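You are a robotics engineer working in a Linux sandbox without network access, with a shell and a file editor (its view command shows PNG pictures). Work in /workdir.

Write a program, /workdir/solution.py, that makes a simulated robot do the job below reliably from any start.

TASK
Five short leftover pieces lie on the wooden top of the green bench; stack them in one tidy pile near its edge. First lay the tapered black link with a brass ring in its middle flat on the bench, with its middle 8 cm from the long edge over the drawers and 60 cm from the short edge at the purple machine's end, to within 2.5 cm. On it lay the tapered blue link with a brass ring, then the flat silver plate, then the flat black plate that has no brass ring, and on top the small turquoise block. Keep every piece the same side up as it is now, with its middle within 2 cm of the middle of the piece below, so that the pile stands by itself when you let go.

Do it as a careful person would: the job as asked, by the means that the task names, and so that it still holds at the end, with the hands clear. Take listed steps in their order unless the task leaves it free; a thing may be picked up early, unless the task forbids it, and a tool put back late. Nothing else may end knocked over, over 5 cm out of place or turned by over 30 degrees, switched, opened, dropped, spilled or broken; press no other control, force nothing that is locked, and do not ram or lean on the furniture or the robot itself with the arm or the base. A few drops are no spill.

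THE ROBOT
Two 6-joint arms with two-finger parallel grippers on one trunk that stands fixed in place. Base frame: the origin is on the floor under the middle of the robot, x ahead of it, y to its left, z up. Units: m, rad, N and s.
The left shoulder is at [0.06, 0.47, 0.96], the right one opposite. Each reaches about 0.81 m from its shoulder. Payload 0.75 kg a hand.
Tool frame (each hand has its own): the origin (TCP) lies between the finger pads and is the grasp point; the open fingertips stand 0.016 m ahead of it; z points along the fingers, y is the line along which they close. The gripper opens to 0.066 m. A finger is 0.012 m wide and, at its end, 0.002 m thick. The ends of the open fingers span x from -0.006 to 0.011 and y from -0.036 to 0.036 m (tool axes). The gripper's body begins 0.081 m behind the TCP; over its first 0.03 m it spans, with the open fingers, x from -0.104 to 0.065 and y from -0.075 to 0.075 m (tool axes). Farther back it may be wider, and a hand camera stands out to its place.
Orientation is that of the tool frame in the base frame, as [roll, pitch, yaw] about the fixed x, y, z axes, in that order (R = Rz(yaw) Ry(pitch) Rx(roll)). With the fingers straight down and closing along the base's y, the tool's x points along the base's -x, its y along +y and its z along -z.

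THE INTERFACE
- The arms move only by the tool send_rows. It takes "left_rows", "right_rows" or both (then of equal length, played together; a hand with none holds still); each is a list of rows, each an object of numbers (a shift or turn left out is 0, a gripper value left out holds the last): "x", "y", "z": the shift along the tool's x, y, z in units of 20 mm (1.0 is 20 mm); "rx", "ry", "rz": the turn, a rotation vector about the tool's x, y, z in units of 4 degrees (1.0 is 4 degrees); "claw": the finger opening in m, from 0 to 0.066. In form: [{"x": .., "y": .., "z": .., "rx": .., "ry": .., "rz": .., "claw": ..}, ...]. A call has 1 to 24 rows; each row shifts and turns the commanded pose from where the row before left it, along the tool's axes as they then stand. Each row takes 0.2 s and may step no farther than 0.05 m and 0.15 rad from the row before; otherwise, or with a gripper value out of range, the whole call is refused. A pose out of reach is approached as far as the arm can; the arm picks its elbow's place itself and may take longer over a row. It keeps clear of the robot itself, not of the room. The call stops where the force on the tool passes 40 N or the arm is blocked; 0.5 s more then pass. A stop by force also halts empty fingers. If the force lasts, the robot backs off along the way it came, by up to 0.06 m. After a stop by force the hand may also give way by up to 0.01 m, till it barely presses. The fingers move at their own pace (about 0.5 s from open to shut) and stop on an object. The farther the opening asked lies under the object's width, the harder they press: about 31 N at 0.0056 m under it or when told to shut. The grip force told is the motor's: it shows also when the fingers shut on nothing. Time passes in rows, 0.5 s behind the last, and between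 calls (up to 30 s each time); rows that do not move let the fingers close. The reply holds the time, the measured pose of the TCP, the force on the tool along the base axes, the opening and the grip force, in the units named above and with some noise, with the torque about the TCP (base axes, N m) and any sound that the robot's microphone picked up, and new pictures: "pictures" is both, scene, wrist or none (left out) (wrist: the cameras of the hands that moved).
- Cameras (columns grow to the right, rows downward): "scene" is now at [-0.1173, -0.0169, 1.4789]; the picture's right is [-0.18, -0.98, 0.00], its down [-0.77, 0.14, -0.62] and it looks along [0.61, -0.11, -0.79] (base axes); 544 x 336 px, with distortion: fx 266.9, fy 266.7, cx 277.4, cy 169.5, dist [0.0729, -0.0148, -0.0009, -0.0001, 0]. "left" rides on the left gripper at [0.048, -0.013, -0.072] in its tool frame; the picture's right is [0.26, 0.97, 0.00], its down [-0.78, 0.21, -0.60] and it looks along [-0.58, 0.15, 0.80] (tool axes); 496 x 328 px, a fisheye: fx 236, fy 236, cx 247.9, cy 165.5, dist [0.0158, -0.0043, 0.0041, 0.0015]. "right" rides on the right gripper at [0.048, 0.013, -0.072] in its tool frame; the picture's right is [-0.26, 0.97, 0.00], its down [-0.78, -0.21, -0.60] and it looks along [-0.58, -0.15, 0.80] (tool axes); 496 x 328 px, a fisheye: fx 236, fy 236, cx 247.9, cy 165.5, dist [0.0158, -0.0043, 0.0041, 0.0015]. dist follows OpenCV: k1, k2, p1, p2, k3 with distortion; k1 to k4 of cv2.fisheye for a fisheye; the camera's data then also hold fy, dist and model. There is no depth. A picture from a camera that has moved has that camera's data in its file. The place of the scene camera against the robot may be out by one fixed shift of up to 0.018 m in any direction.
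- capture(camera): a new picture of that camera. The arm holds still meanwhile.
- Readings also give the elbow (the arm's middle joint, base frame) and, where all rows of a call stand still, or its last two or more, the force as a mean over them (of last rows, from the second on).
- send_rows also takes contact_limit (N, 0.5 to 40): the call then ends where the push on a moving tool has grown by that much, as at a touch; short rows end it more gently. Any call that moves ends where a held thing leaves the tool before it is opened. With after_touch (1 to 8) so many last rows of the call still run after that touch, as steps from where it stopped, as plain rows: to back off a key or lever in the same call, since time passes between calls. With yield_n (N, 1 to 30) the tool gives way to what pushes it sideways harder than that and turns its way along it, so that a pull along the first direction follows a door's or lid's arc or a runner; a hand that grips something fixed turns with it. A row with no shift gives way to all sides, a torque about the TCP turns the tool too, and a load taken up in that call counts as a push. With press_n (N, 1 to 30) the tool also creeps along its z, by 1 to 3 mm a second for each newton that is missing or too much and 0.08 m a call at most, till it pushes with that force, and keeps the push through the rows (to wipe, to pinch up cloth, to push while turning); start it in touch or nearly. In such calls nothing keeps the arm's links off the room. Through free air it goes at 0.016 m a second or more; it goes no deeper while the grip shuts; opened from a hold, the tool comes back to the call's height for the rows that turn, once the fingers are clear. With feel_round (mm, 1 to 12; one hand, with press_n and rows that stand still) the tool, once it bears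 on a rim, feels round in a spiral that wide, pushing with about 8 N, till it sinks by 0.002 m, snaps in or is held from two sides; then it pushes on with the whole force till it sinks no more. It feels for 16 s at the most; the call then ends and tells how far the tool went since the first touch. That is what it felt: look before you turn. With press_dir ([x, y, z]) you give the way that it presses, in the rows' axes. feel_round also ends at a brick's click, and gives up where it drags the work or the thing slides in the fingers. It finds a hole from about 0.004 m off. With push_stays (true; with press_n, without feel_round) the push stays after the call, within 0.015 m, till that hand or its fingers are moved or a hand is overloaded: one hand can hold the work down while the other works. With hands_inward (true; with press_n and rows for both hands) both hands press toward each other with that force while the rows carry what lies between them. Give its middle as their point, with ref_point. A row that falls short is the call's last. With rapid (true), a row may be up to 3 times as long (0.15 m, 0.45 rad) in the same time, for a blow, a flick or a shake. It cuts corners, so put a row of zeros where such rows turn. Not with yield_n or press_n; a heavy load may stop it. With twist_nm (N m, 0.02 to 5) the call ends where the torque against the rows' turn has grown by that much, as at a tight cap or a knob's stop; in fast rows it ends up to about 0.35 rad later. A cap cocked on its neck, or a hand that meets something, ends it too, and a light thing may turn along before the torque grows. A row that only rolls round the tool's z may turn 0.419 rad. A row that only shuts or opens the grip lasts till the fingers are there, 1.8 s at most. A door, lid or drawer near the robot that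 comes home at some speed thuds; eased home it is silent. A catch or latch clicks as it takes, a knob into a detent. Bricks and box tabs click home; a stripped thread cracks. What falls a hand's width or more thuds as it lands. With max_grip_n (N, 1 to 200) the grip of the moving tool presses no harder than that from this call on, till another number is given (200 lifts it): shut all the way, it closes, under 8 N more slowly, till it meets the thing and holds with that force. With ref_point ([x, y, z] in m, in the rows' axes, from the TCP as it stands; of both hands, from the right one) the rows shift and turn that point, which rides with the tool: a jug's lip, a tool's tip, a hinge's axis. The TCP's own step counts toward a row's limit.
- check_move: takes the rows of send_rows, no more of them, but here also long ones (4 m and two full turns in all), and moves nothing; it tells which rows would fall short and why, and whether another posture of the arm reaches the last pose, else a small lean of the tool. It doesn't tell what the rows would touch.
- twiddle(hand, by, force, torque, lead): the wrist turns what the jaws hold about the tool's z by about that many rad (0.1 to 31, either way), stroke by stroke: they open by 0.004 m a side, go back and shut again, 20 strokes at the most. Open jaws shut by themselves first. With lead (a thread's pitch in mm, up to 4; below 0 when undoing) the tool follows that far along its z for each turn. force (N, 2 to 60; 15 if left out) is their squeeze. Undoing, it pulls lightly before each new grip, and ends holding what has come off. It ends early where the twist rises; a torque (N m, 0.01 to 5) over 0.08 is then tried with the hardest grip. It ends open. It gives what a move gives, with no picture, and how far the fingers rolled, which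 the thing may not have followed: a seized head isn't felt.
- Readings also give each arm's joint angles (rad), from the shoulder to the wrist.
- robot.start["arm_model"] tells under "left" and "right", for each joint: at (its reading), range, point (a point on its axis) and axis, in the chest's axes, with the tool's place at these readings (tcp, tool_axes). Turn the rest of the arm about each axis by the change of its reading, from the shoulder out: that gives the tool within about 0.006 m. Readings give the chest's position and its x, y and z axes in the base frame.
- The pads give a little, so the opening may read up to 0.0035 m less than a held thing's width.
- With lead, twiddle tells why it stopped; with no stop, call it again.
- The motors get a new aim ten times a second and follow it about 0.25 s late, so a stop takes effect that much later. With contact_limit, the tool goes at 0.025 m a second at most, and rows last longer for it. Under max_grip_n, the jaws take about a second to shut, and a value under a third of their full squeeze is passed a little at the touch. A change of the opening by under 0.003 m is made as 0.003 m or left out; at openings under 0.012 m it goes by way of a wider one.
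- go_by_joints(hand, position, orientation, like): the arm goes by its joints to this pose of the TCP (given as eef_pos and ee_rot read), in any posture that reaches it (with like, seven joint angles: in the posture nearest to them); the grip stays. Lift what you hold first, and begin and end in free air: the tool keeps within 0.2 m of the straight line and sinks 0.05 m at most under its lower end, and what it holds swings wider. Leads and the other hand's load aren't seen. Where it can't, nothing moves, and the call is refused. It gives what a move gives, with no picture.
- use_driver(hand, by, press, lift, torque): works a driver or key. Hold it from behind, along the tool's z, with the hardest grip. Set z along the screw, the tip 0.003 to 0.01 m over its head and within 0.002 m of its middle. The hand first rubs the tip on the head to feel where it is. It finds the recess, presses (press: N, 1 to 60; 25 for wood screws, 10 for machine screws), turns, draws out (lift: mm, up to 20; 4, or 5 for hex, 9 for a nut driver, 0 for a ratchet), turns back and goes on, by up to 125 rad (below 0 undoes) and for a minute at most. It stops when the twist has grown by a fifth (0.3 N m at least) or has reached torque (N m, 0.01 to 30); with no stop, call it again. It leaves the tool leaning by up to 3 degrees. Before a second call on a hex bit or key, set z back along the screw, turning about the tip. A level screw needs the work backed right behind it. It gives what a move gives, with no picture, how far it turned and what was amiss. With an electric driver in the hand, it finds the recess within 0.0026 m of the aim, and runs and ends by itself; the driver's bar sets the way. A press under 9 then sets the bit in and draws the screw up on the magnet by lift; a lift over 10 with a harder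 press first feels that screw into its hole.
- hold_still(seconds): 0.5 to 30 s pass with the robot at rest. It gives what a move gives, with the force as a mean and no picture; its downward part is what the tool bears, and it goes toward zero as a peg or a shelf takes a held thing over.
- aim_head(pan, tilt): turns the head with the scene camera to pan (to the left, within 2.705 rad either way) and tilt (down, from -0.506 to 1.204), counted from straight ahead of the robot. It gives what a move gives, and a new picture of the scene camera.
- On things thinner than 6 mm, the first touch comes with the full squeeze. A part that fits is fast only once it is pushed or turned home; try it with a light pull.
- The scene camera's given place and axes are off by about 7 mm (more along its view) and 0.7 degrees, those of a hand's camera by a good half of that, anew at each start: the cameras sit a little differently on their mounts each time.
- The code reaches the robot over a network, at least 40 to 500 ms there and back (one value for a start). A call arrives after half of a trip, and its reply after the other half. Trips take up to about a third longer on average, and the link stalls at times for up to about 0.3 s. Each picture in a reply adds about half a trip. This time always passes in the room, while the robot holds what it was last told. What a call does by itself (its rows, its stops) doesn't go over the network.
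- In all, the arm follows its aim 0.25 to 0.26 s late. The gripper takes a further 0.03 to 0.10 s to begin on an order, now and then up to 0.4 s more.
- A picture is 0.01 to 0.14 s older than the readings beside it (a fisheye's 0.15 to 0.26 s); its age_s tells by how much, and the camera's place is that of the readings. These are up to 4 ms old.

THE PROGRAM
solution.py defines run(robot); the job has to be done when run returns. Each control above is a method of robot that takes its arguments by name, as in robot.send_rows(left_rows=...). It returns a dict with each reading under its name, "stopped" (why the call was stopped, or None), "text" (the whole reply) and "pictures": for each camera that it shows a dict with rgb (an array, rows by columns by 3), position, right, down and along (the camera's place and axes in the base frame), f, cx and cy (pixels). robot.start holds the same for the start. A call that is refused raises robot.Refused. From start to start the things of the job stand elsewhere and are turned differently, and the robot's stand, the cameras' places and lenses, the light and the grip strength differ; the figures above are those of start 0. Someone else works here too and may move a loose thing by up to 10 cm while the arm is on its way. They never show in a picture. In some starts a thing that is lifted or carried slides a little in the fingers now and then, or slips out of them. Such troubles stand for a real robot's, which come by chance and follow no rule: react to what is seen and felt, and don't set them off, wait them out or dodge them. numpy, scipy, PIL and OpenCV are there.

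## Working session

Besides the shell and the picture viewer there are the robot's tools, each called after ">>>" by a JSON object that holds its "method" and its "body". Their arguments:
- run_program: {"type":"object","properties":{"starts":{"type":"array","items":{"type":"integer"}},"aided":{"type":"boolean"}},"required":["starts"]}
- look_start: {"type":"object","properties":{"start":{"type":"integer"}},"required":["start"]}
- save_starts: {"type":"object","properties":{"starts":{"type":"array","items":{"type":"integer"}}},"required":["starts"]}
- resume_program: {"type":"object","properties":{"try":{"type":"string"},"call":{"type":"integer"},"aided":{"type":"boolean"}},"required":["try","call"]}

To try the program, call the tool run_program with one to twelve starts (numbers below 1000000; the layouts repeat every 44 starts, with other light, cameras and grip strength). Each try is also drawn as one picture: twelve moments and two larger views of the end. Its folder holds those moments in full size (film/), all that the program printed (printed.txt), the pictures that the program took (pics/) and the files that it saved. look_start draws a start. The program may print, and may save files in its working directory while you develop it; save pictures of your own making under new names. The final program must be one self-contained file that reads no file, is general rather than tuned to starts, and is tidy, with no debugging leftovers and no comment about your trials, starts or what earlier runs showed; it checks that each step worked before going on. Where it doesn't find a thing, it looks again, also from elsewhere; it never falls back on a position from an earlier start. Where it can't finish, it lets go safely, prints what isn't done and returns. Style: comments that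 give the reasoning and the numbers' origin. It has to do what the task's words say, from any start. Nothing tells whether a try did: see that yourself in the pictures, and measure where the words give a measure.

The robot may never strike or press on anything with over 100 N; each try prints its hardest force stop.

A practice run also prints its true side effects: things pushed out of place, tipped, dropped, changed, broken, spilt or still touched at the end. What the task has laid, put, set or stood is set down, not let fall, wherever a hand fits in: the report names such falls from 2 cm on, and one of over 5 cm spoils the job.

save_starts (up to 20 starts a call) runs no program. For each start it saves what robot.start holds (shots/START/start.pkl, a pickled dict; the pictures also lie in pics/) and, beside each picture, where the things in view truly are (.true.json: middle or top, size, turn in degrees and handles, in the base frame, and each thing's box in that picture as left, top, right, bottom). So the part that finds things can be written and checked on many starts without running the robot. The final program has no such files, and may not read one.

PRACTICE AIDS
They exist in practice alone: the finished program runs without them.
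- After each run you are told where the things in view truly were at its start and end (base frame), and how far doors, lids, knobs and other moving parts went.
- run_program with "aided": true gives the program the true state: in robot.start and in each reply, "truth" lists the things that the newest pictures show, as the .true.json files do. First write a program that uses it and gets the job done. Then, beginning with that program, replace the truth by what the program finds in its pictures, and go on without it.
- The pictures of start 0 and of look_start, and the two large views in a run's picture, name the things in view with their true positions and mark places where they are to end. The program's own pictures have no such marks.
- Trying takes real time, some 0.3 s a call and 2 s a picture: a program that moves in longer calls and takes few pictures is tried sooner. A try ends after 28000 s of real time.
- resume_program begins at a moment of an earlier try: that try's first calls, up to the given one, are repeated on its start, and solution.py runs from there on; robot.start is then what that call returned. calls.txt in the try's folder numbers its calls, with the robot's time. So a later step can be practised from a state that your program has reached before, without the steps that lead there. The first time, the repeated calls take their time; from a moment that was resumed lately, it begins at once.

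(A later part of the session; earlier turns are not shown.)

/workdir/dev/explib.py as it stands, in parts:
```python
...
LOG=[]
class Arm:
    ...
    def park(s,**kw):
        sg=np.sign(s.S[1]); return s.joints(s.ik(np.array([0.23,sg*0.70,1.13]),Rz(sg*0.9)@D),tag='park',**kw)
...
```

>>> {"method": "run_program", "body": {"starts": [0,1,2,5,7,9,10,11,13,17], "aided": true}}

```text
start 0: the program ran to its end; ended at 110 s after 41 calls; force stops 0; side effects: none; picture: runs/004_start0/film.png
truly, at the start (base frame, m): rocker link middle [0.523, -0.029, 0.908], turned 90.0 degrees; wheel bench middle [0.694, 0.2, 0.45], turned -90.0 degrees; rocker link middle [0.531, 0.23, 0.908], turned 90.0 degrees; brake adapter middle [0.428, -0.197, 0.905], turned 90.0 degrees; brake adapter middle [0.499, 0.4, 0.905], turned -180.0 degrees; hose block middle [0.553, 0.083, 0.91], turned 90.0 degrees; spoke threader crank middle [0.6, -0.553, 0.944], turned to 0.0 degrees (shut 0.0, open 360.0); thread rolling die middle [0.615, -0.454, 0.962], turned to 0.0 degrees (shut 0.0, open 360.0); spoke clamp jaw middle [0.572, -0.38, 0.965], slid to 0.0 (shut 0.0, open 0.034); spoke clamp lever middle [0.64, -0.38, 1.002], turned to 0.0 degrees (shut 0.0, open 60.0); spoke tension meter middle [0.45, 0.597, 0.91], turned -90.0 degrees; gauge needle middle [0.772, 0.095, 1.07], turned to 135.0 degrees (shut 0.0, open 270.0); rotor feeler middle [0.764, 0.075, 0.995], slid to 0.0 (shut 0.0, open 0.02)
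truly, at the end (base frame, m): rocker link middle [0.523, -0.029, 0.908], turned 90.0 degrees; wheel bench middle [0.694, 0.2, 0.45], turned -90.0 degrees; rocker link middle [0.531, 0.23, 0.908], turned 90.0 degrees; brake adapter middle [0.428, -0.197, 0.905], turned 90.0 degrees; brake adapter middle [0.499, 0.4, 0.905], turned -180.0 degrees; hose block middle [0.553, 0.083, 0.91], turned 90.0 degrees; red spoke key middle [0.45, 0.7, 0.904], turned -70.0 degrees; spoke tension meter middle [0.45, 0.597, 0.91], turned -90.0 degrees; rim feeler middle [0.638, 0.78, 1.09], slid to 0.0 (shut 0.0, open 0.02); spoke threader crank middle [0.6, -0.553, 0.944], turned to 0.0 degrees (shut 0.0, open 360.0)
truly, parts that move: spoke threader crank turns from 0 (shut) to 360 (open) degrees: 0 at the start, 0 to 0 on the way, 0 at the end; thread rolling die turns from 0 (shut) to 360 (open) degrees: 0 at the start, 0 to 0 on the way, 0 at the end; spoke clamp jaw slides from 0 (shut) to 34 (open) mm: 0 at the start, 0 to 0 on the way, 0 at the end; spoke clamp lever turns from 0 (shut) to 60 (open) degrees: 0 at the start, 0 to 0 on the way, 0 at the end; gauge needle turns from 0 (shut) to 270 (open) degrees: 135 at the start, 135 to 135 on the way, 135 at the end; rotor feeler slides from 0 (shut) to 20 (open) mm: 0 at the start, 0 to 0 on the way, 0 at the end; rim feeler slides from 0 (shut) to 20 (open) mm: 0 at the start, 0 to 0 on the way, 0 at the end; wheel in the truing stand turns from 0 (shut) to 360 (open) degrees: 0 at the start, 0 to 0 on the way, 0 at the end
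t: 1.0
left_eef_pos: [0.3495, 0.2295, 1.1158]
left_ee_rot: [3.135, -0.01, 3.14]
left_contact_force: [-13.3, 10.0, -11.7]
left_torque: [-0.15, -0.33, 0.05]
left_opening: 0.0661
left_gripper_force: 0.1
 [-0.0007  0.0002 -0.0057]
t: 10.1
left_eef_pos: [0.2338, 0.7025, 1.1221]
left_ee_rot: [3.14, -0.026, -2.248]
left_contact_force: [9.3, 9.5, 8.8]
left_torque: [-0.28, 0.12, -0.01]
left_opening: 0.0661
left_gripper_force: 0.0
le [ 0.     -0.0004 -0.0087]

start 1: the program ran to its end; ended at 159 s after 56 calls; force stops 0; side effects: none; picture: runs/004_start1/film.png
truly, at the start (base frame, m): rocker link middle [0.313, -0.097, 0.908], turned 90.0 degrees; wheel bench middle [0.644, 0.2, 0.45], turned -90.0 degrees; rocker link middle [0.34, 0.185, 0.908], turned 90.0 degrees; brake adapter middle [0.483, -0.25, 0.905], turned 90.0 degrees; brake adapter middle [0.56, 0.288, 0.905], turned -180.0 degrees; hose block middle [0.605, 0.116, 0.91], turned 90.0 degrees; spoke clamp jaw middle [0.522, -0.38, 0.965], slid to 0.0 (shut 0.0, open 0.034); spoke clamp lever middle [0.59, -0.38, 1.002], turned to 0.0 degrees (shut 0.0, open 60.0)
truly, at the end (base frame, m): rocker link middle [0.313, -0.097, 0.908], turned 90.0 degrees; wheel bench middle [0.644, 0.2, 0.45], turned -90.0 degrees; rocker link middle [0.34, 0.185, 0.908], turned 90.0 degrees; brake adapter middle [0.483, -0.25, 0.905], turned 90.0 degrees; brake adapter middle [0.56, 0.288, 0.905], turned -180.0 degrees; hose block middle [0.605, 0.116, 0.91], turned 90.0 degrees; red spoke key middle [0.4, 0.7, 0.904], turned -70.0 degrees; rim feeler middle [0.588, 0.78, 1.09], slid to 0.0 (shut 0.0, open 0.02); spoke tension meter middle [0.46, 0.5, 0.91], turned -90.0 degrees; spoke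 threader crank middle [0.55, -0.553, 0.944], turned to 0.0 degrees (shut 0.0, open 360.0); thread rolling die middle [0.564, -0.454, 0.962], turned to 0.0 degrees (shut 0.0, open 360.0)
truly, parts that move: spoke clamp jaw slides from 0 (shut) to 34 (open) mm: 0 at the start, 0 to 0 on the way, 0 at the end; spoke clamp lever turns from 0 (shut) to 60 (open) degrees: 0 at the start, 0 to 0 on the way, 0 at the end; wheel in the truing stand turns from 0 (shut) to 360 (open) degrees: 0 at the start, 0 to 0 on the way, 0 at the end; spoke threader crank turns from 0 (shut) to 360 (open) degrees: 0 at the start, 0 to 0 on the way, 0 at the end; rim feeler slides from 0 (shut) to 20 (open) mm: 0 at the start, 0 to 0 on the way, 0 at the end; thread rolling die turns from 0 (shut) to 360 (open) degrees: 0 at the start, 0 to 0 on the way, 0 at the end; gauge needle turns from 0 (shut) to 270 (open) degrees: 135 at the start, 135 to 135 on the way, 135 at the end; wheel bench upper left drawer slides from 0 (shut) to 380 (open) mm: 0 at the start, 0 to 0 on the way, 0 at the end
t: 1.1
left_eef_pos: [0.2599, 0.1301, 1.1445]
left_ee_rot: [3.129, -0.003, 3.14]
left_contact_force: [-9.0, 16.8, -15.7]
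left_torque: [-0.29, -0.18, -0.01]
left_opening: 0.066
left_gripper_force: 0.0
 [ 0.      0.0006 -0.0057]
t: 12.3
left_eef_pos: [0.2322, 0.7025, 1.1223]
left_ee_rot: [-3.141, -0.033, -2.241]
left_contact_force: [9.5, 9.8, 9.3]
left_torque: [-0.34, 0.17, 0.01]
left_opening: 0.066
left_gripper_force: 0.0
le [ 0.0003  0.0004 -0.005 ]

start 2: the program crashed; ended at 7 s after 3 calls; force stops 0; side effects: none; picture: runs/004_start2/film.png
truly, at the start (base frame, m): rocker link middle [0.419, 0.106, 0.908], turned 90.0 degrees; wheel bench middle [0.644, 0.25, 0.45], turned -90.0 degrees; rocker link middle [0.457, 0.305, 0.908], turned 90.0 degrees; brake adapter middle [0.47, -0.175, 0.905], turned 90.0 degrees; brake adapter middle [0.474, 0.397, 0.905], turned -180.0 degrees; hose block middle [0.551, 0.114, 0.91], turned 90.0 degrees; spoke tension meter middle [0.4, 0.598, 0.91], turned -90.0 degrees; gauge needle middle [0.722, 0.145, 1.07], turned to 135.0 degrees (shut 0.0, open 270.0); spoke clamp jaw middle [0.522, -0.33, 0.965], slid to 0.0 (shut 0.0, open 0.034); rotor feeler middle [0.714, 0.125, 0.995], slid to 0.0 (shut 0.0, open 0.02); red spoke key middle [0.4, 0.75, 0.904], turned -70.0 degrees; spoke clamp lever middle [0.59, -0.33, 1.002], turned to 0.0 degrees (shut 0.0, open 60.0); wheel bench upper right drawer middle [0.541, -0.114, 0.714], slid to 0.0 (shut 0.0, open 0.38)
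truly, at the end (base frame, m): rocker link middle [0.419, 0.106, 0.908], turned 90.0 degrees; wheel bench middle [0.644, 0.25, 0.45], turned -90.0 degrees; rocker link middle [0.457, 0.305, 0.908], turned 90.0 degrees; brake adapter middle [0.47, -0.175, 0.905], turned 90.0 degrees; brake adapter middle [0.474, 0.397, 0.905], turned -180.0 degrees; hose block middle [0.551, 0.114, 0.91], turned 90.0 degrees; red spoke key middle [0.4, 0.75, 0.904], turned -70.0 degrees; spoke tension meter middle [0.4, 0.598, 0.91], turned -90.0 degrees; rim feeler middle [0.588, 0.83, 1.09], slid to 0.0 (shut 0.0, open 0.02); gauge needle middle [0.597, 0.83, 1.167], turned to 135.0 degrees (shut 0.0, open 270.0); spoke clamp jaw middle [0.522, -0.33, 0.965], slid to 0.0 (shut 0.0, open 0.034); spoke clamp lever middle [0.59, -0.33, 1.002], turned to 0.0 degrees (shut 0.0, open 60.0); wheel bench upper right drawer middle [0.541, -0.114, 0.714], slid to 0.0 (shut 0.0, open 0.38)
truly, parts that move: gauge needle turns from 0 (shut) to 270 (open) degrees: 135 at the start, 135 to 135 on the way, 135 at the end; spoke clamp jaw slides from 0 (shut) to 34 (open) mm: 0 at the start, 0 to 0 on the way, 0 at the end; rotor feeler slides from 0 (shut) to 20 (open) mm: 0 at the start, 0 to 0 on the way, 0 at the end; spoke clamp lever turns from 0 (shut) to 60 (open) degrees: 0 at the start, 0 to 0 on the way, 0 at the end; wheel bench upper right drawer slides from 0 (shut) to 380 (open) mm: 0 at the start, 0 to 0 on the way, 0 at the end; rim feeler slides from 0 (shut) to 20 (open) mm: 0 at the start, 0 to 0 on the way, 0 at the end
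t: 1.1
left_eef_pos: [0.3872, 0.3561, 1.1161]
left_ee_rot: [3.138, -0.012, 3.142]
left_contact_force: [-14.1, 3.7, -10.2]
left_torque: [0.0, -0.32, 0.08]
left_opening: 0.0659
left_gripper_force: 0.0
l [-0.0006  0.0005 -0.0056]
Traceback (most recent call last):
  File "solution.py", line 67, in run
    r=a.sync(a.p+[0,0,0.05],D); print(r['text'][:200], (a.p-a.cmd[0]).round(4))
  File "solution.py", line 48, in sync
    r=s.robot.go_by_joints(hand=s.h,position=list(p),orientation=list(Rot.from_matrix(R).as_euler('xyz')),like=s.r[s.h+'_joint angles'])
Refused: it found no way there; nothing moved

start 5: the program ran to its end; ended at 127 s after 48 calls; force stops 0; side effects: none; picture: runs/004_start5/film.png
truly, at the start (base frame, m): rocker link middle [0.484, 0.04, 0.908], turned 90.0 degrees; wheel bench middle [0.694, 0.3, 0.45], turned -90.0 degrees; rocker link middle [0.413, 0.225, 0.908], turned 90.0 degrees; brake adapter middle [0.536, -0.135, 0.905], turned 90.0 degrees; brake adapter middle [0.531, 0.295, 0.905], turned -180.0 degrees; hose block middle [0.549, 0.166, 0.91], turned 90.0 degrees; spoke clamp jaw middle [0.572, -0.28, 0.965], slid to 0.0 (shut 0.0, open 0.034); spoke clamp lever middle [0.64, -0.28, 1.002], turned to 0.0 degrees (shut 0.0, open 60.0)
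truly, at the end (base frame, m): rocker link middle [0.484, 0.04, 0.908], turned 90.0 degrees; wheel bench middle [0.694, 0.3, 0.45], turned -90.0 degrees; rocker link middle [0.413, 0.225, 0.908], turned 90.0 degrees; brake adapter middle [0.536, -0.135, 0.905], turned 90.0 degrees; brake adapter middle [0.531, 0.295, 0.905], turned -180.0 degrees; hose block middle [0.549, 0.166, 0.91], turned 90.0 degrees; spoke tension meter middle [0.45, 0.647, 0.91], turned -90.0 degrees; red spoke key middle [0.45, 0.8, 0.904], turned -70.0 degrees; rim feeler middle [0.638, 0.88, 1.09], slid to 0.0 (shut 0.0, open 0.02)
truly, parts that move: spoke clamp jaw slides from 0 (shut) to 34 (open) mm: 0 at the start, 0 to 0 on the way, 0 at the end; spoke clamp lever turns from 0 (shut) to 60 (open) degrees: 0 at the start, 0 to 0 on the way, 0 at the end; rim feeler slides from 0 (shut) to 20 (open) mm: 0 at the start, 0 to 0 on the way, 0 at the end; wheel in the truing stand turns from 0 (shut) to 360 (open) degrees: 0 at the start, 0 to 0 on the way, 0 at the end; thread rolling die turns from 0 (shut) to 360 (open) degrees: 0 at the start, 0 to 0 on the way, 0 at the end; spoke threader crank turns from 0 (shut) to 360 (open) degrees: 0 at the start, 0 to 0 on the way, 0 at the end; rotor feeler slides from 0 (shut) to 20 (open) mm: 0 at the start, 0 to 0 on the way, 0 at the end; rotor on the gauge turns from 0 (shut) to 360 (open) degrees: 0 at the start, 0 to 0 on the way, 0 at the end
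t: 1.0
left_eef_pos: [0.2935, 0.1983, 1.1792]
left_ee_rot: [3.138, -0.005, -3.142]
left_contact_force: [-11.0, 12.3, -16.4]
left_torque: [-0.37, -0.19, -0.02]
left_opening: 0.0659
left_gripper_force:  [-0.0005 -0.0002 -0.0047]
t: 11.1
left_eef_pos: [0.2327, 0.7013, 1.1229]
left_ee_rot: [-3.14, -0.031, -2.243]
left_contact_force: [7.7, 10.1, 8.1]
left_torque: [-0.41, 0.21, -0.03]
left_opening: 0.0659
left_gripper_force: 0.1
 [-0.0002  0.0005 -0.0054]

start 7: the program ran to its end; ended at 137 s after 53 calls; force stops 0; side effects: none; picture: runs/004_start7/film.png
truly, at the start (base frame, m): rocker link middle [0.358, -0.151, 0.908], turned 90.0 degrees; wheel bench middle [0.594, 0.05, 0.45], turned -90.0 degrees; rocker link middle [0.303, 0.046, 0.908], turned 90.0 degrees; brake adapter middle [0.41, -0.274, 0.905], turned 90.0 degrees; brake adapter middle [0.471, 0.171, 0.905], turned -180.0 degrees; hose block middle [0.459, -0.131, 0.91], turned 90.0 degrees; spoke clamp jaw middle [0.472, -0.53, 0.965], slid to 0.0 (shut 0.0, open 0.034); spoke clamp lever middle [0.54, -0.53, 1.002], turned to 0.0 degrees (shut 0.0, open 60.0); rag middle [0.68, -0.347, 0.903], its own corners [[0.749, -0.417, 0.906], [0.751, -0.279, 0.905], [0.612, -0.276, 0.903], [0.61, -0.415, 0.904]], 100% lying open; rotor feeler middle [0.664, -0.075, 0.995], slid to 0.0 (shut 0.0, open 0.02); thread rolling die middle [0.514, -0.604, 0.962], turned to 0.0 degrees (shut 0.0, open 360.0); gauge needle middle [0.672, -0.055, 1.07], turned to 135.0 degrees (shut 0.0, open 270.0); wheel bench upper right drawer middle [0.491, -0.314, 0.714], slid to 0.0 (shut 0.0, open 0.38); rotor on the gauge middle [0.747, -0.133, 1.05], turned to 0.0 degrees (shut 0.0, open 360.0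); spoke tension meter middle [0.35, 0.42, 0.91], turned -90.0 degrees
truly, at the end (base frame, m): rocker link middle [0.358, -0.151, 0.908], turned 90.0 degrees; wheel bench middle [0.594, 0.05, 0.45], turned -90.0 degrees; rocker link middle [0.303, 0.046, 0.908], turned 90.0 degrees; brake adapter middle [0.41, -0.274, 0.905], turned 90.0 degrees; brake adapter middle [0.471, 0.171, 0.905], turned -180.0 degrees; hose block middle [0.459, -0.131, 0.91], turned 90.0 degrees; red spoke key middle [0.35, 0.55, 0.904], turned -70.0 degrees; rim feeler middle [0.538, 0.63, 1.09], slid to 0.0 (shut 0.0, open 0.02); spoke threader crank middle [0.5, -0.703, 0.944], turned to 0.0 degrees (shut 0.0, open 360.0); spoke clamp jaw middle [0.472, -0.53, 0.965], slid to 0.0 (shut 0.0, open 0.034); thread rolling die middle [0.514, -0.604, 0.962], turned to 0.0 degrees (shut 0.0, open 360.0); spoke clamp lever middle [0.54, -0.53, 1.002], turned to 0.0 degrees (shut 0.0, open 60.0); spoke tension meter middle [0.35, 0.42, 0.91], turned -90.0 degrees
truly, parts that move: spoke clamp jaw slides from 0 (shut) to 34 (open) mm: 0 at the start, 0 to 0 on the way, 0 at the end; spoke clamp lever turns from 0 (shut) to 60 (open) degrees: 0 at the start, 0 to 0 on the way, 0 at the end; rotor feeler slides from 0 (shut) to 20 (open) mm: 0 at the start, 0 to 0 on the way, 0 at the end; thread rolling die turns from 0 (shut) to 360 (open) degrees: 0 at the start, 0 to 0 on the way, 0 at the end; gauge needle turns from 0 (shut) to 270 (open) degrees: 135 at the start, 135 to 135 on the way, 135 at the end; wheel bench upper right drawer slides from 0 (shut) to 380 (open) mm: 0 at the start, 0 to 0 on the way, 0 at the end; rotor on the gauge turns from 0 (shut) to 360 (open) degrees: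 0 at the start, 0 to 0 on the way, 0 at the end; wheel in the truing stand turns from 0 (shut) to 360 (open) degrees: 0 at the start, 0 to 0 on the way, 0 at the end
t: 1.6
left_eef_pos: [0.2784, 0.0825, 1.1156]
left_ee_rot: [3.133, -0.005, -3.142]
left_contact_force: [-10.0, 18.1, -13.3]
left_torque: [-0.35, -0.28, 0.02]
left_opening: 0.066
left_gripper_force: 0. [ 0.      0.0005 -0.0053]
t: 13.3
left_eef_pos: [0.2331, 0.7023, 1.1225]
left_ee_rot: [-3.14, -0.028, -2.246]
left_contact_force: [4.3, 4.1, 0.6]
left_torque: [0.06, 0.03, 0.05]
left_opening: 0.066
left_gripper_force: 0.1
left [-0.001  -0.0003 -0.0047]

start 9: the program ran to its end; ended at 142 s after 52 calls; force stops 0; side effects: none; picture: runs/004_start9/film.png
truly, at the start (base frame, m): rocker link middle [0.357, -0.068, 0.908], turned 90.0 degrees; wheel bench middle [0.594, 0.15, 0.45], turned -90.0 degrees; rocker link middle [0.472, 0.155, 0.908], turned 90.0 degrees; brake adapter middle [0.434, -0.275, 0.905], turned 90.0 degrees; brake adapter middle [0.474, 0.067, 0.905], turned -180.0 degrees; hose block middle [0.574, -0.112, 0.91], turned 90.0 degrees; spoke clamp jaw middle [0.472, -0.43, 0.965], slid to 0.0 (shut 0.0, open 0.034); spoke clamp lever middle [0.54, -0.43, 1.002], turned to 0.0 degrees (shut 0.0, open 60.0); spoke tension meter middle [0.402, 0.45, 0.91], turned -90.0 degrees; wheel bench upper right drawer middle [0.491, -0.214, 0.714], slid to 0.0 (shut 0.0, open 0.38); rotor feeler middle [0.664, 0.025, 0.995], slid to 0.0 (shut 0.0, open 0.02); thread rolling die middle [0.514, -0.504, 0.962], turned to 0.0 degrees (shut 0.0, open 360.0); gauge needle middle [0.672, 0.045, 1.07], turned to 135.0 degrees (shut 0.0, open 270.0); rag middle [0.68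, -0.247, 0.903], its own corners [[0.749, -0.317, 0.906], [0.751, -0.179, 0.905], [0.612, -0.176, 0.903], [0.61, -0.315, 0.904]], 100% lying open
truly, at the end (base frame, m): rocker link middle [0.357, -0.068, 0.908], turned 90.0 degrees; wheel bench middle [0.594, 0.15, 0.45], turned -90.0 degrees; rocker link middle [0.472, 0.155, 0.908], turned 90.0 degrees; brake adapter middle [0.434, -0.275, 0.905], turned 90.0 degrees; brake adapter middle [0.474, 0.067, 0.905], turned -180.0 degrees; hose block middle [0.574, -0.112, 0.91], turned 90.0 degrees; red spoke key middle [0.35, 0.65, 0.904], turned -70.0 degrees; rim feeler middle [0.538, 0.73, 1.09], slid to 0.0 (shut 0.0, open 0.02); spoke threader crank middle [0.5, -0.603, 0.944], turned to 0.0 degrees (shut 0.0, open 360.0); spoke tension meter middle [0.402, 0.45, 0.91], turned -90.0 degrees; thread rolling die middle [0.514, -0.504, 0.962], turned to 0.0 degrees (shut 0.0, open 360.0); spoke clamp jaw middle [0.472, -0.43, 0.965], slid to 0.0 (shut 0.0, open 0.034); spoke clamp lever middle [0.54, -0.43, 1.002], turned to 0.0 degrees (shut 0.0, open 60.0)
truly, parts that move: spoke clamp jaw slides from 0 (shut) to 34 (open) mm: 0 at the start, 0 to 0 on the way, 0 at the end; spoke clamp lever turns from 0 (shut) to 60 (open) degrees: 0 at the start, 0 to 0 on the way, 0 at the end; wheel bench upper right drawer slides from 0 (shut) to 380 (open) mm: 0 at the start, 0 to 0 on the way, 0 at the end; rotor feeler slides from 0 (shut) to 20 (open) mm: 0 at the start, 0 to 0 on the way, 0 at the end; thread rolling die turns from 0 (shut) to 360 (open) degrees: 0 at the start, 0 to 0 on the way, 0 at the end; gauge needle turns from 0 (shut) to 270 (open) degrees: 135 at the start, 135 to 135 on the way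, 135 at the end; wheel in the truing stand turns from 0 (shut) to 360 (open) degrees: 0 at the start, 0 to 0 on the way, 0 at the end; wheel bench upper left drawer slides from 0 (shut) to 380 (open) mm: 0 at the start, 0 to 0 on the way, 0 at the end
t: 1.0
left_eef_pos: [0.2614, 0.1262, 1.1159]
left_ee_rot: [3.133, -0.003, 3.14]
left_contact_force: [-9.1, 13.9, -10.7]
left_torque: [-0.24, -0.12, 0.0]
left_opening: 0.066
left_gripper_force: 0.0
le [-0.0004  0.0007 -0.0056]
t: 11.5
left_eef_pos: [0.2324, 0.7011, 1.1214]
left_ee_rot: [3.141, -0.033, -2.243]
left_contact_force: [8.7, 9.1, 7.6]
left_torque: [-0.3, 0.13, -0.02]
left_opening: 0.066
left_gripper_force: 0.1
lef [-0.0014 -0.0004 -0.0057]

start 10: the program ran to its end; ended at 115 s after 47 calls; force stops 0; side effects: none; picture: runs/004_start10/film.png
truly, at the start (base frame, m): rocker link middle [0.385, 0.13, 0.908], turned 90.0 degrees; wheel bench middle [0.644, 0.3, 0.45], turned -90.0 degrees; rocker link middle [0.478, 0.336, 0.908], turned 90.0 degrees; brake adapter middle [0.389, -0.086, 0.905], turned 90.0 degrees; brake adapter middle [0.428, 0.464, 0.905], turned -180.0 degrees; hose block middle [0.578, 0.117, 0.91], turned 90.0 degrees; spoke threader crank middle [0.55, -0.453, 0.944], turned to 0.0 degrees (shut 0.0, open 360.0); thread rolling die middle [0.564, -0.354, 0.962], turned to 0.0 degrees (shut 0.0, open 360.0); spoke clamp jaw middle [0.522, -0.28, 0.965], slid to 0.0 (shut 0.0, open 0.034); spoke clamp lever middle [0.59, -0.28, 1.002], turned to 0.0 degrees (shut 0.0, open 60.0)
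truly, at the end (base frame, m): rocker link middle [0.385, 0.13, 0.908], turned 90.0 degrees; wheel bench middle [0.644, 0.3, 0.45], turned -90.0 degrees; rocker link middle [0.478, 0.336, 0.908], turned 90.0 degrees; brake adapter middle [0.389, -0.086, 0.905], turned 90.0 degrees; brake adapter middle [0.428, 0.464, 0.905], turned -180.0 degrees; hose block middle [0.578, 0.117, 0.91], turned 90.0 degrees; spoke tension meter middle [0.4, 0.661, 0.91], turned -90.0 degrees; red spoke key middle [0.4, 0.8, 0.904], turned -70.0 degrees; rim feeler middle [0.588, 0.88, 1.09], slid to 0.0 (shut 0.0, open 0.02); spoke threader crank middle [0.55, -0.453, 0.944], turned to 0.0 degrees (shut 0.0, open 360.0)
truly, parts that move: spoke threader crank turns from 0 (shut) to 360 (open) degrees: 0 at the start, 0 to 0 on the way, 0 at the end; thread rolling die turns from 0 (shut) to 360 (open) degrees: 0 at the start, 0 to 0 on the way, 0 at the end; spoke clamp jaw slides from 0 (shut) to 34 (open) mm: 0 at the start, 0 to 0 on the way, 0 at the end; spoke clamp lever turns from 0 (shut) to 60 (open) degrees: 0 at the start, 0 to 0 on the way, 0 at the end; rim feeler slides from 0 (shut) to 20 (open) mm: 0 at the start, 0 to 0 on the way, 0 at the end; wheel in the truing stand turns from 0 (shut) to 360 (open) degrees: 0 at the start, 0 to 0 on the way, 0 at the end; rotor feeler slides from 0 (shut) to 20 (open) mm: 0 at the start, 0 to 0 on the way, 0 at the end; wheel bench upper right drawer slides from 0 (shut) to 380 (open) mm: 0 at the start, 0 to 0 on the way, 0 at the end
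t: 1.1
left_eef_pos: [0.29, 0.3021, 1.236]
left_ee_rot: [3.14, -0.002, -3.142]
left_contact_force: [-9.9, 6.2, -15.8]
left_torque: [-0.13, -0.3, 0.07]
left_opening: 0.0659
left_gripper_force: 0.0
left [ 0.0005 -0.0004 -0.0038]
t: 9.8
left_eef_pos: [0.2328, 0.7016, 1.1208]
left_ee_rot: [3.141, -0.033, -2.241]
left_contact_force: [8.2, 9.6, 7.4]
left_torque: [-0.33, 0.18, 0.02]
left_opening: 0.0659
left_gripper_force: 0.1
lef [-0.0002  0.0001 -0.009 ]

start 11: the program ran to its end; ended at 155 s after 60 calls; force stops 0; side effects: none; picture: runs/004_start11/film.png
truly, at the start (base frame, m): rocker link middle [0.3, -0.141, 0.908], turned 90.0 degrees; wheel bench middle [0.594, 0.15, 0.45], turned -90.0 degrees; rocker link middle [0.335, 0.143, 0.908], turned 90.0 degrees; brake adapter middle [0.369, -0.178, 0.905], turned 90.0 degrees; brake adapter middle [0.455, 0.106, 0.905], turned -180.0 degrees; hose block middle [0.546, -0.085, 0.91], turned 90.0 degrees; gauge needle middle [0.672, 0.045, 1.07], turned to 135.0 degrees (shut 0.0, open 270.0); spoke clamp jaw middle [0.472, -0.43, 0.965], slid to 0.0 (shut 0.0, open 0.034); rotor feeler middle [0.664, 0.025, 0.995], slid to 0.0 (shut 0.0, open 0.02); spoke tension meter middle [0.403, 0.45, 0.91], turned -90.0 degrees; spoke clamp lever middle [0.54, -0.43, 1.002], turned to 0.0 degrees (shut 0.0, open 60.0); wheel bench upper right drawer middle [0.491, -0.214, 0.714], slid to 0.0 (shut 0.0, open 0.38)
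truly, at the end (base frame, m): rocker link middle [0.3, -0.141, 0.908], turned 90.0 degrees; wheel bench middle [0.594, 0.15, 0.45], turned -90.0 degrees; rocker link middle [0.335, 0.143, 0.908], turned 90.0 degrees; brake adapter middle [0.369, -0.178, 0.905], turned 90.0 degrees; brake adapter middle [0.455, 0.106, 0.905], turned -180.0 degrees; hose block middle [0.546, -0.085, 0.91], turned 90.0 degrees; red spoke key middle [0.35, 0.65, 0.904], turned -70.0 degrees; rim feeler middle [0.538, 0.73, 1.09], slid to 0.0 (shut 0.0, open 0.02); spoke threader crank middle [0.5, -0.603, 0.944], turned to 0.0 degrees (shut 0.0, open 360.0); spoke tension meter middle [0.403, 0.45, 0.91], turned -90.0 degrees; thread rolling die middle [0.514, -0.504, 0.962], turned to 0.0 degrees (shut 0.0, open 360.0); spoke clamp jaw middle [0.472, -0.43, 0.965], slid to 0.0 (shut 0.0, open 0.034); spoke clamp lever middle [0.54, -0.43, 1.002], turned to 0.0 degrees (shut 0.0, open 60.0)
truly, parts that move: gauge needle turns from 0 (shut) to 270 (open) degrees: 135 at the start, 135 to 135 on the way, 135 at the end; spoke clamp jaw slides from 0 (shut) to 34 (open) mm: 0 at the start, 0 to 0 on the way, 0 at the end; rotor feeler slides from 0 (shut) to 20 (open) mm: 0 at the start, 0 to 0 on the way, 0 at the end; spoke clamp lever turns from 0 (shut) to 60 (open) degrees: 0 at the start, 0 to 0 on the way, 0 at the end; wheel bench upper right drawer slides from 0 (shut) to 380 (open) mm: 0 at the start, 0 to 0 on the way, 0 at the end; rim feeler slides from 0 (shut) to 20 (open) mm: 0 at the start, 0 to 0 on the way, 0 at the end; wheel in the truing stand turns from 0 (shut) to 360 (open) degrees: 0 at the start, 0 to 0 on the way, 0 at the end; wheel bench upper left drawer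 slides from 0 (shut) to 380 (open) mm: 0 at the start, 0 to 0 on the way, 0 at the end
t: 1.0
left_eef_pos: [0.2772, 0.0862, 1.1138]
left_ee_rot: [3.135, -0.005, -3.141]
left_contact_force: [-8.9, 17.8, -12.3]
left_torque: [-0.3, -0.05, -0.01]
left_opening: 0.0659
left_gripper_force: 0. [ 0.0002  0.0002 -0.0064]
t: 12.6
left_eef_pos: [0.2328, 0.7015, 1.1239]
left_ee_rot: [3.14, -0.03, -2.236]
left_contact_force: [8.6, 9.5, 6.8]
left_torque: [-0.18, 0.23, 0.05]
left_opening: 0.0659
left_gripper_force: 0.0
left [-0.0005 -0.0011 -0.0054]

start 13: the program ran to its end; ended at 157 s after 56 calls; force stops 0; side effects: none; picture: runs/004_start13/film.png
truly, at the start (base frame, m): rocker link middle [0.451, -0.07, 0.908], turned 90.0 degrees; wheel bench middle [0.594, 0.15, 0.45], turned -90.0 degrees; rocker link middle [0.386, 0.129, 0.908], turned 90.0 degrees; brake adapter middle [0.364, -0.316, 0.905], turned 90.0 degrees; brake adapter middle [0.476, 0.235, 0.905], turned -180.0 degrees; hose block middle [0.528, -0.112, 0.91], turned 90.0 degrees; spoke clamp jaw middle [0.472, -0.43, 0.965], slid to 0.0 (shut 0.0, open 0.034); spoke clamp lever middle [0.54, -0.43, 1.002], turned to 0.0 degrees (shut 0.0, open 60.0); thread rolling die middle [0.514, -0.504, 0.962], turned to 0.0 degrees (shut 0.0, open 360.0); wheel bench upper right drawer middle [0.491, -0.214, 0.714], slid to 0.0 (shut 0.0, open 0.38); gauge needle middle [0.672, 0.045, 1.07], turned to 135.0 degrees (shut 0.0, open 270.0); rotor feeler middle [0.664, 0.025, 0.995], slid to 0.0 (shut 0.0, open 0.02); rag middle [0.68, -0.247, 0.903], its own corners [[0.749, -0.317, 0.906], [0.751, -0.179, 0.905], [0.612, -0.176, 0.903], [0.61, -0.315, 0.904]], 100% lying open;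 spoke tension meter middle [0.456, 0.45, 0.91], turned -90.0 degrees
truly, at the end (base frame, m): rocker link middle [0.451, -0.07, 0.908], turned 90.0 degrees; wheel bench middle [0.594, 0.15, 0.45], turned -90.0 degrees; rocker link middle [0.434, 0.149, 0.908], turned 90.0 degrees; brake adapter middle [0.364, -0.316, 0.905], turned 90.0 degrees; brake adapter middle [0.476, 0.235, 0.905], turned -180.0 degrees; hose block middle [0.528, -0.112, 0.91], turned 90.0 degrees; red spoke key middle [0.35, 0.65, 0.904], turned -70.0 degrees; rim feeler middle [0.538, 0.73, 1.09], slid to 0.0 (shut 0.0, open 0.02); spoke threader crank middle [0.5, -0.603, 0.944], turned to 0.0 degrees (shut 0.0, open 360.0); thread rolling die middle [0.514, -0.504, 0.962], turned to 0.0 degrees (shut 0.0, open 360.0); spoke clamp jaw middle [0.472, -0.43, 0.965], slid to 0.0 (shut 0.0, open 0.034); spoke tension meter middle [0.456, 0.45, 0.91], turned -90.0 degrees; spoke clamp lever middle [0.54, -0.43, 1.002], turned to 0.0 degrees (shut 0.0, open 60.0)
truly, parts that move: spoke clamp jaw slides from 0 (shut) to 34 (open) mm: 0 at the start, 0 to 0 on the way, 0 at the end; spoke clamp lever turns from 0 (shut) to 60 (open) degrees: 0 at the start, 0 to 0 on the way, 0 at the end; thread rolling die turns from 0 (shut) to 360 (open) degrees: 0 at the start, 0 to 0 on the way, 0 at the end; wheel bench upper right drawer slides from 0 (shut) to 380 (open) mm: 0 at the start, 0 to 0 on the way, 0 at the end; gauge needle turns from 0 (shut) to 270 (open) degrees: 135 at the start, 135 to 135 on the way, 135 at the end; rotor feeler slides from 0 (shut) to 20 (open) mm: 0 at the start, 0 to 0 on the way, 0 at the end; rim feeler slides from 0 (shut) to 20 (open) mm: 0 at the start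, 0 to 0 on the way, 0 at the end; wheel in the truing stand turns from 0 (shut) to 360 (open) degrees: 0 at the start, 0 to 0 on the way, 0 at the end
t: 1.1
left_eef_pos: [0.2623, 0.1249, 1.1546]
left_ee_rot: [3.131, -0.005, -3.142]
left_contact_force: [-10.6, 16.1, -15.9]
left_torque: [-0.2, -0.19, 0.07]
left_opening: 0.0661
left_gripper_force: 0. [ 0.0003  0.0001 -0.0053]
t: 12.2
left_eef_pos: [0.2318, 0.7036, 1.1223]
left_ee_rot: [3.142, -0.026, -2.241]
left_contact_force: [7.6, 9.1, 6.8]
left_torque: [-0.17, 0.19, 0.05]
left_opening: 0.0661
left_gripper_force: 0.1
le [-0.0012 -0.0008 -0.0049]

start 17: the program ran to its end; ended at 164 s after 55 calls; force stops 0; side effects: none; picture: runs/004_start17/film.png
truly, at the start (base frame, m): rocker link middle [0.34, -0.215, 0.908], turned 90.0 degrees; wheel bench middle [0.594, 0.05, 0.45], turned -90.0 degrees; rocker link middle [0.401, 0.092, 0.908], turned 90.0 degrees; brake adapter middle [0.424, -0.223, 0.905], turned 90.0 degrees; brake adapter middle [0.29, 0.152, 0.905], turned -180.0 degrees; hose block middle [0.54, -0.143, 0.91], turned 90.0 degrees; spoke tension meter middle [0.35, 0.389, 0.91], turned -90.0 degrees; spoke clamp jaw middle [0.472, -0.53, 0.965], slid to 0.0 (shut 0.0, open 0.034); gauge needle middle [0.672, -0.055, 1.07], turned to 135.0 degrees (shut 0.0, open 270.0); rotor feeler middle [0.664, -0.075, 0.995], slid to 0.0 (shut 0.0, open 0.02); spoke clamp lever middle [0.54, -0.53, 1.002], turned to 0.0 degrees (shut 0.0, open 60.0)
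truly, at the end (base frame, m): rocker link middle [0.34, -0.215, 0.908], turned 90.0 degrees; wheel bench middle [0.594, 0.05, 0.45], turned -90.0 degrees; rocker link middle [0.401, 0.092, 0.908], turned 90.0 degrees; brake adapter middle [0.424, -0.223, 0.905], turned 90.0 degrees; brake adapter middle [0.29, 0.152, 0.905], turned -180.0 degrees; hose block middle [0.54, -0.143, 0.91], turned 90.0 degrees; red spoke key middle [0.35, 0.55, 0.904], turned -70.0 degrees; rim feeler middle [0.538, 0.63, 1.09], slid to 0.0 (shut 0.0, open 0.02); gauge needle middle [0.547, 0.63, 1.167], turned to 135.0 degrees (shut 0.0, open 270.0); spoke threader crank middle [0.5, -0.703, 0.944], turned to 0.0 degrees (shut 0.0, open 360.0); spoke clamp jaw middle [0.472, -0.53, 0.965], slid to 0.0 (shut 0.0, open 0.034); thread rolling die middle [0.515, -0.604, 0.962], turned to 0.0 degrees (shut 0.0, open 360.0); spoke clamp lever middle [0.54, -0.53, 1.002], turned to 0.0 degrees (shut 0.0, open 60.0); spoke tension meter middle [0.35, 0.389, 0.91], turned -90.0 degrees
truly, parts that move: spoke clamp jaw slides from 0 (shut) to 34 (open) mm: 0 at the start, 0 to 0 on the way, 0 at the end; gauge needle turns from 0 (shut) to 270 (open) degrees: 135 at the start, 135 to 135 on the way, 135 at the end; rotor feeler slides from 0 (shut) to 20 (open) mm: 0 at the start, 0 to 0 on the way, 0 at the end; spoke clamp lever turns from 0 (shut) to 60 (open) degrees: 0 at the start, 0 to 0 on the way, 0 at the end; rim feeler slides from 0 (shut) to 20 (open) mm: 0 at the start, 0 to 0 on the way, 0 at the end; gauge needle turns from 0 (shut) to 270 (open) degrees: 135 at the start, 135 to 135 on the way, 135 at the end; wheel in the truing stand turns from 0 (shut) to 360 (open) degrees: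 0 at the start, 0 to 0 on the way, 0 at the end; wheel bench upper left drawer slides from 0 (shut) to 380 (open) mm: 0 at the start, 0 to 0 on the way, 0 at the end
t: 1.2
left_eef_pos: [0.28, 0.0785, 1.1146]
left_ee_rot: [3.131, -0.005, -3.142]
left_contact_force: [-9.4, 18.5, -12.6]
left_torque: [-0.26, -0.07, 0.0]
left_opening: 0.066
left_gripper_force: 0.1
le [ 0.0007  0.     -0.0059]
t: 14.0
left_eef_pos: [0.2336, 0.7028, 1.1215]
left_ee_rot: [3.14, -0.026, -2.248]
left_contact_force: [8.6, 8.5, 8.2]
left_torque: [-0.31, 0.09, -0.03]
left_opening: 0.066
left_gripper_force: 0.1
lef [-0.0002  0.0001 -0.0049]
```

```bash
cd /workdir; cat > dev/a5.py <<'E'
import sys,glob; sys.path.insert(0,'dev')
from explib import *
import matplotlib; 
E
python3 dev/a5.py 2>&1 | tail -1
cat > dev/a5.py <<'E'
import sys,glob; sys.path.insert(0,'dev')
from explib import *
np.set_printoptions(precision=1,suppress=True,linewidth=170)
rows=[]
for f in sorted(glob.glob('runs/004_start*/log.pkl')):
    for e in pickle.load(open(f,'rb')):
        if e['h'] and e['tag'] not in('sync',): rows.append((f.split('/')[1],e['h'],e['q'],e['q']-e['q0'],e['qc']-e['q']))
Q=np.array([r[2] for r in rows]);dQ=np.array([r[3] for r in rows]);E=np.array([r[4] for r in rows])*1e3
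keys=[(r[0],r[1]) for r in rows]
for j in range(6):
    for sg in(1,-1):
        m=dQ[:,j]*sg>0.01
        F=np.c_[np.ones(len(Q)),np.sin(Q[:,1]),np.sin(Q[:,1]+Q[:,2])] if j in(1,) else np.c_[np.ones(len(Q)),np.sin(Q[:,1]+Q[:,2])] if j==2 else np.ones((len(Q),1))
        c=np.linalg.lstsq(F[m],E[m,j],rcond=None)[0]; res=E[:,j]-F@c
        print(j,sg,m.sum(),'pct',np.percentile(E[m,j],[0,10,50,90,100]),'coef',c,'sd %.1f'%res[m].std(),'per-run',np.array([res[m&np.array([k==K for k in keys])].mean() for K in sorted(set(keys))]))
        small=m&(np.abs(dQ[:,j])<0.06)
        print('      small moves',small.sum(),np.percentile(E[small,j],[0,10,50,90,100]) if small.any() else '')
E
python3 dev/a5.py 2>/dev/null
```

```text
ModuleNotFoundError: No module named 'matplotlib'
0 1 67 pct [-1.7  0.4  3.6  7.4 10.4] coef [3.8] sd 2.6 per-run [ 1.8 -1.1 -1.  -3.7  1.2 -1.2  0.  -0.8 -3.7 -2.1  4.5 -1.1  0.9 -1.2  4.   1.9  0.8 -1. ]
      small moves 19 [0.2 1.4 2.9 5.5 7.4]
0 -1 63 pct [-10.   -7.   -3.6  -0.1   3. ] coef [-3.6] sd 2.8 per-run [ 1.5  0.5 -1.9  1.8  0.4 -0.4 -0.1 -2.   0.6  0.5 -1.5 -0.9  0.6 -1.7  4.4 -1.2  2.7 -1. ]
      small moves 19 [-7.  -5.7 -2.3 -0.7  3. ]
1 1 118 pct [-12.6  -8.2  -3.    3.   13.3] coef [ 16.3   1.1 -19.7] sd 4.6 per-run [ 3.6  2.6  2.9  2.1  1.9 -3.9 -5.1 -3.1 -2.4  3.8  0.1 -2.   0.4  0.   3.5 -3.3  2.2  0.6]
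      small moves 26 [-8.7 -7.5 -3.7  1.9  3.4]
1 -1 116 pct [-53.3 -44.2 -34.  -25.3  -7.7] coef [-201.4  -19.5  176. ] sd 5.9 per-run [ 1.7 -4.1 -2.  -0.7  1.2 -0.9 -1.3 -0.3 -0.2 -0.4 -0.4  0.7 -0.8 -1.5  2.   2.1  1.2  1. ]
      small moves 4 [-39.8 -37.3 -27.8 -12.6  -7.7]
2 1 160 pct [-42.1  -9.8   1.2   8.4  18.7] coef [-239.2  242.3] sd 7.9 per-run [-4.2 -3.  -1.3 -1.2 -2.8  2.6  2.2  5.7  1.   0.3  1.5  2.6  1.  -2.2 -1.1  1.1 -5.4  2.2]
      small moves 16 [-22.  -21.7  -9.6   6.3   9.5]
2 -1 168 pct [-54.2 -26.  -17.1  -7.8   3.1] coef [ 45.3 -63.4] sd 7.9 per-run [-8.2  3.3 -4.9 -1.8 -3.3  5.   4.6  7.4  7.4 -2.2  1.  -1.6 -1.2 -2.5 -3.   3.7 -2.2 -2.3]
      small moves 32 [-24.9 -22.  -17.3  -7.4  -3.1]
3 1 33 pct [-5.2 -1.5  3.6  7.4 12.8] coef [3.4] sd 3.5 per-run [-3.9  1.  -1.9 -0.7  nan  1.9 -1.9  5.7 -0.6  2.5  nan  2.7 -0.7  0.7  nan  1.3 -3.5  nan]
      small moves 11 [-5.2 -1.6  4.6  6.2  8. ]
3 -1 32 pct [-8.9 -6.7 -3.1 -0.9  1. ] coef [-3.4] sd 2.5 per-run [-2.   0.6 -2.3  0.7  nan  0.9 -0.4  3.6  0.2  2.2  nan  1.3 -1.1  0.5  nan  1.7 -2.2  nan]
      small moves 12 [-8.9 -7.7 -3.3 -0.9 -0.6]
4 1 160 pct [-9.2  0.   6.1 12.1 28.3] coef [6.4] sd 4.9 per-run [ 2.2 -3.5  2.2 -0.1  6.  -4.2 -0.2 -2.6 -3.6 -1.3 -2.   0.1 -1.9  1.3  2.3  1.   1.3  1.4]
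      small moves 11 [-3.4 -1.3  3.3  7.6  9.9]
4 -1 170 pct [-16.8  -9.6  -4.5   1.   16.3] coef [-4.2] sd 4.7 per-run [ 3.   3.  -0.  -0.3  3.7 -0.6 -0.1 -1.8 -2.8 -2.1 -0.3 -0.2 -1.7  2.8  1.1 -1.7  2.1  0.1]
      small moves 14 [-8.  -6.4 -1.4  3.7  7.3]
5 1 86 pct [-6.1 -0.1  4.3  9.6 12.4] coef [4.3] sd 3.8 per-run [-1.5 -0.  -0.  -3.6  2.8  1.3  2.3 -1.7 -3.9  2.  -5.   1.1 -0.9  4.5 -0.7 -2.2  1.8 -2.6]
      small moves 34 [-6.1 -0.   4.9  8.6 12.2]
5 -1 84 pct [-9.4 -7.9 -3.3  0.4  5.4] coef [-3.5] sd 3.2 per-run [-0.9  1.4  1.9  0.9 -1.3 -0.5  0.5 -2.6 -1.   0.5 -0.9  0.4 -2.6  1.6 -3.  -1.6  0.6  5.2]
      small moves 30 [-7.5 -4.4 -2.2  0.8  5.4]
```

```bash
cd /workdir
python3 - <<'E'
import pickle,cv2,numpy as np
rows=[]
for s in (5,7,10,13):
    L=pickle.load(open(f'runs/004_start{s}/log.pkl','rb'))
    rows.append(np.hstack([e['r']['pictures']['scene']['rgb'] for e in L if e['tag']=='head']))
cv2.imwrite('pics/a.png',np.vstack(rows)[...,::-1])
E
```

```text
(no output)
```

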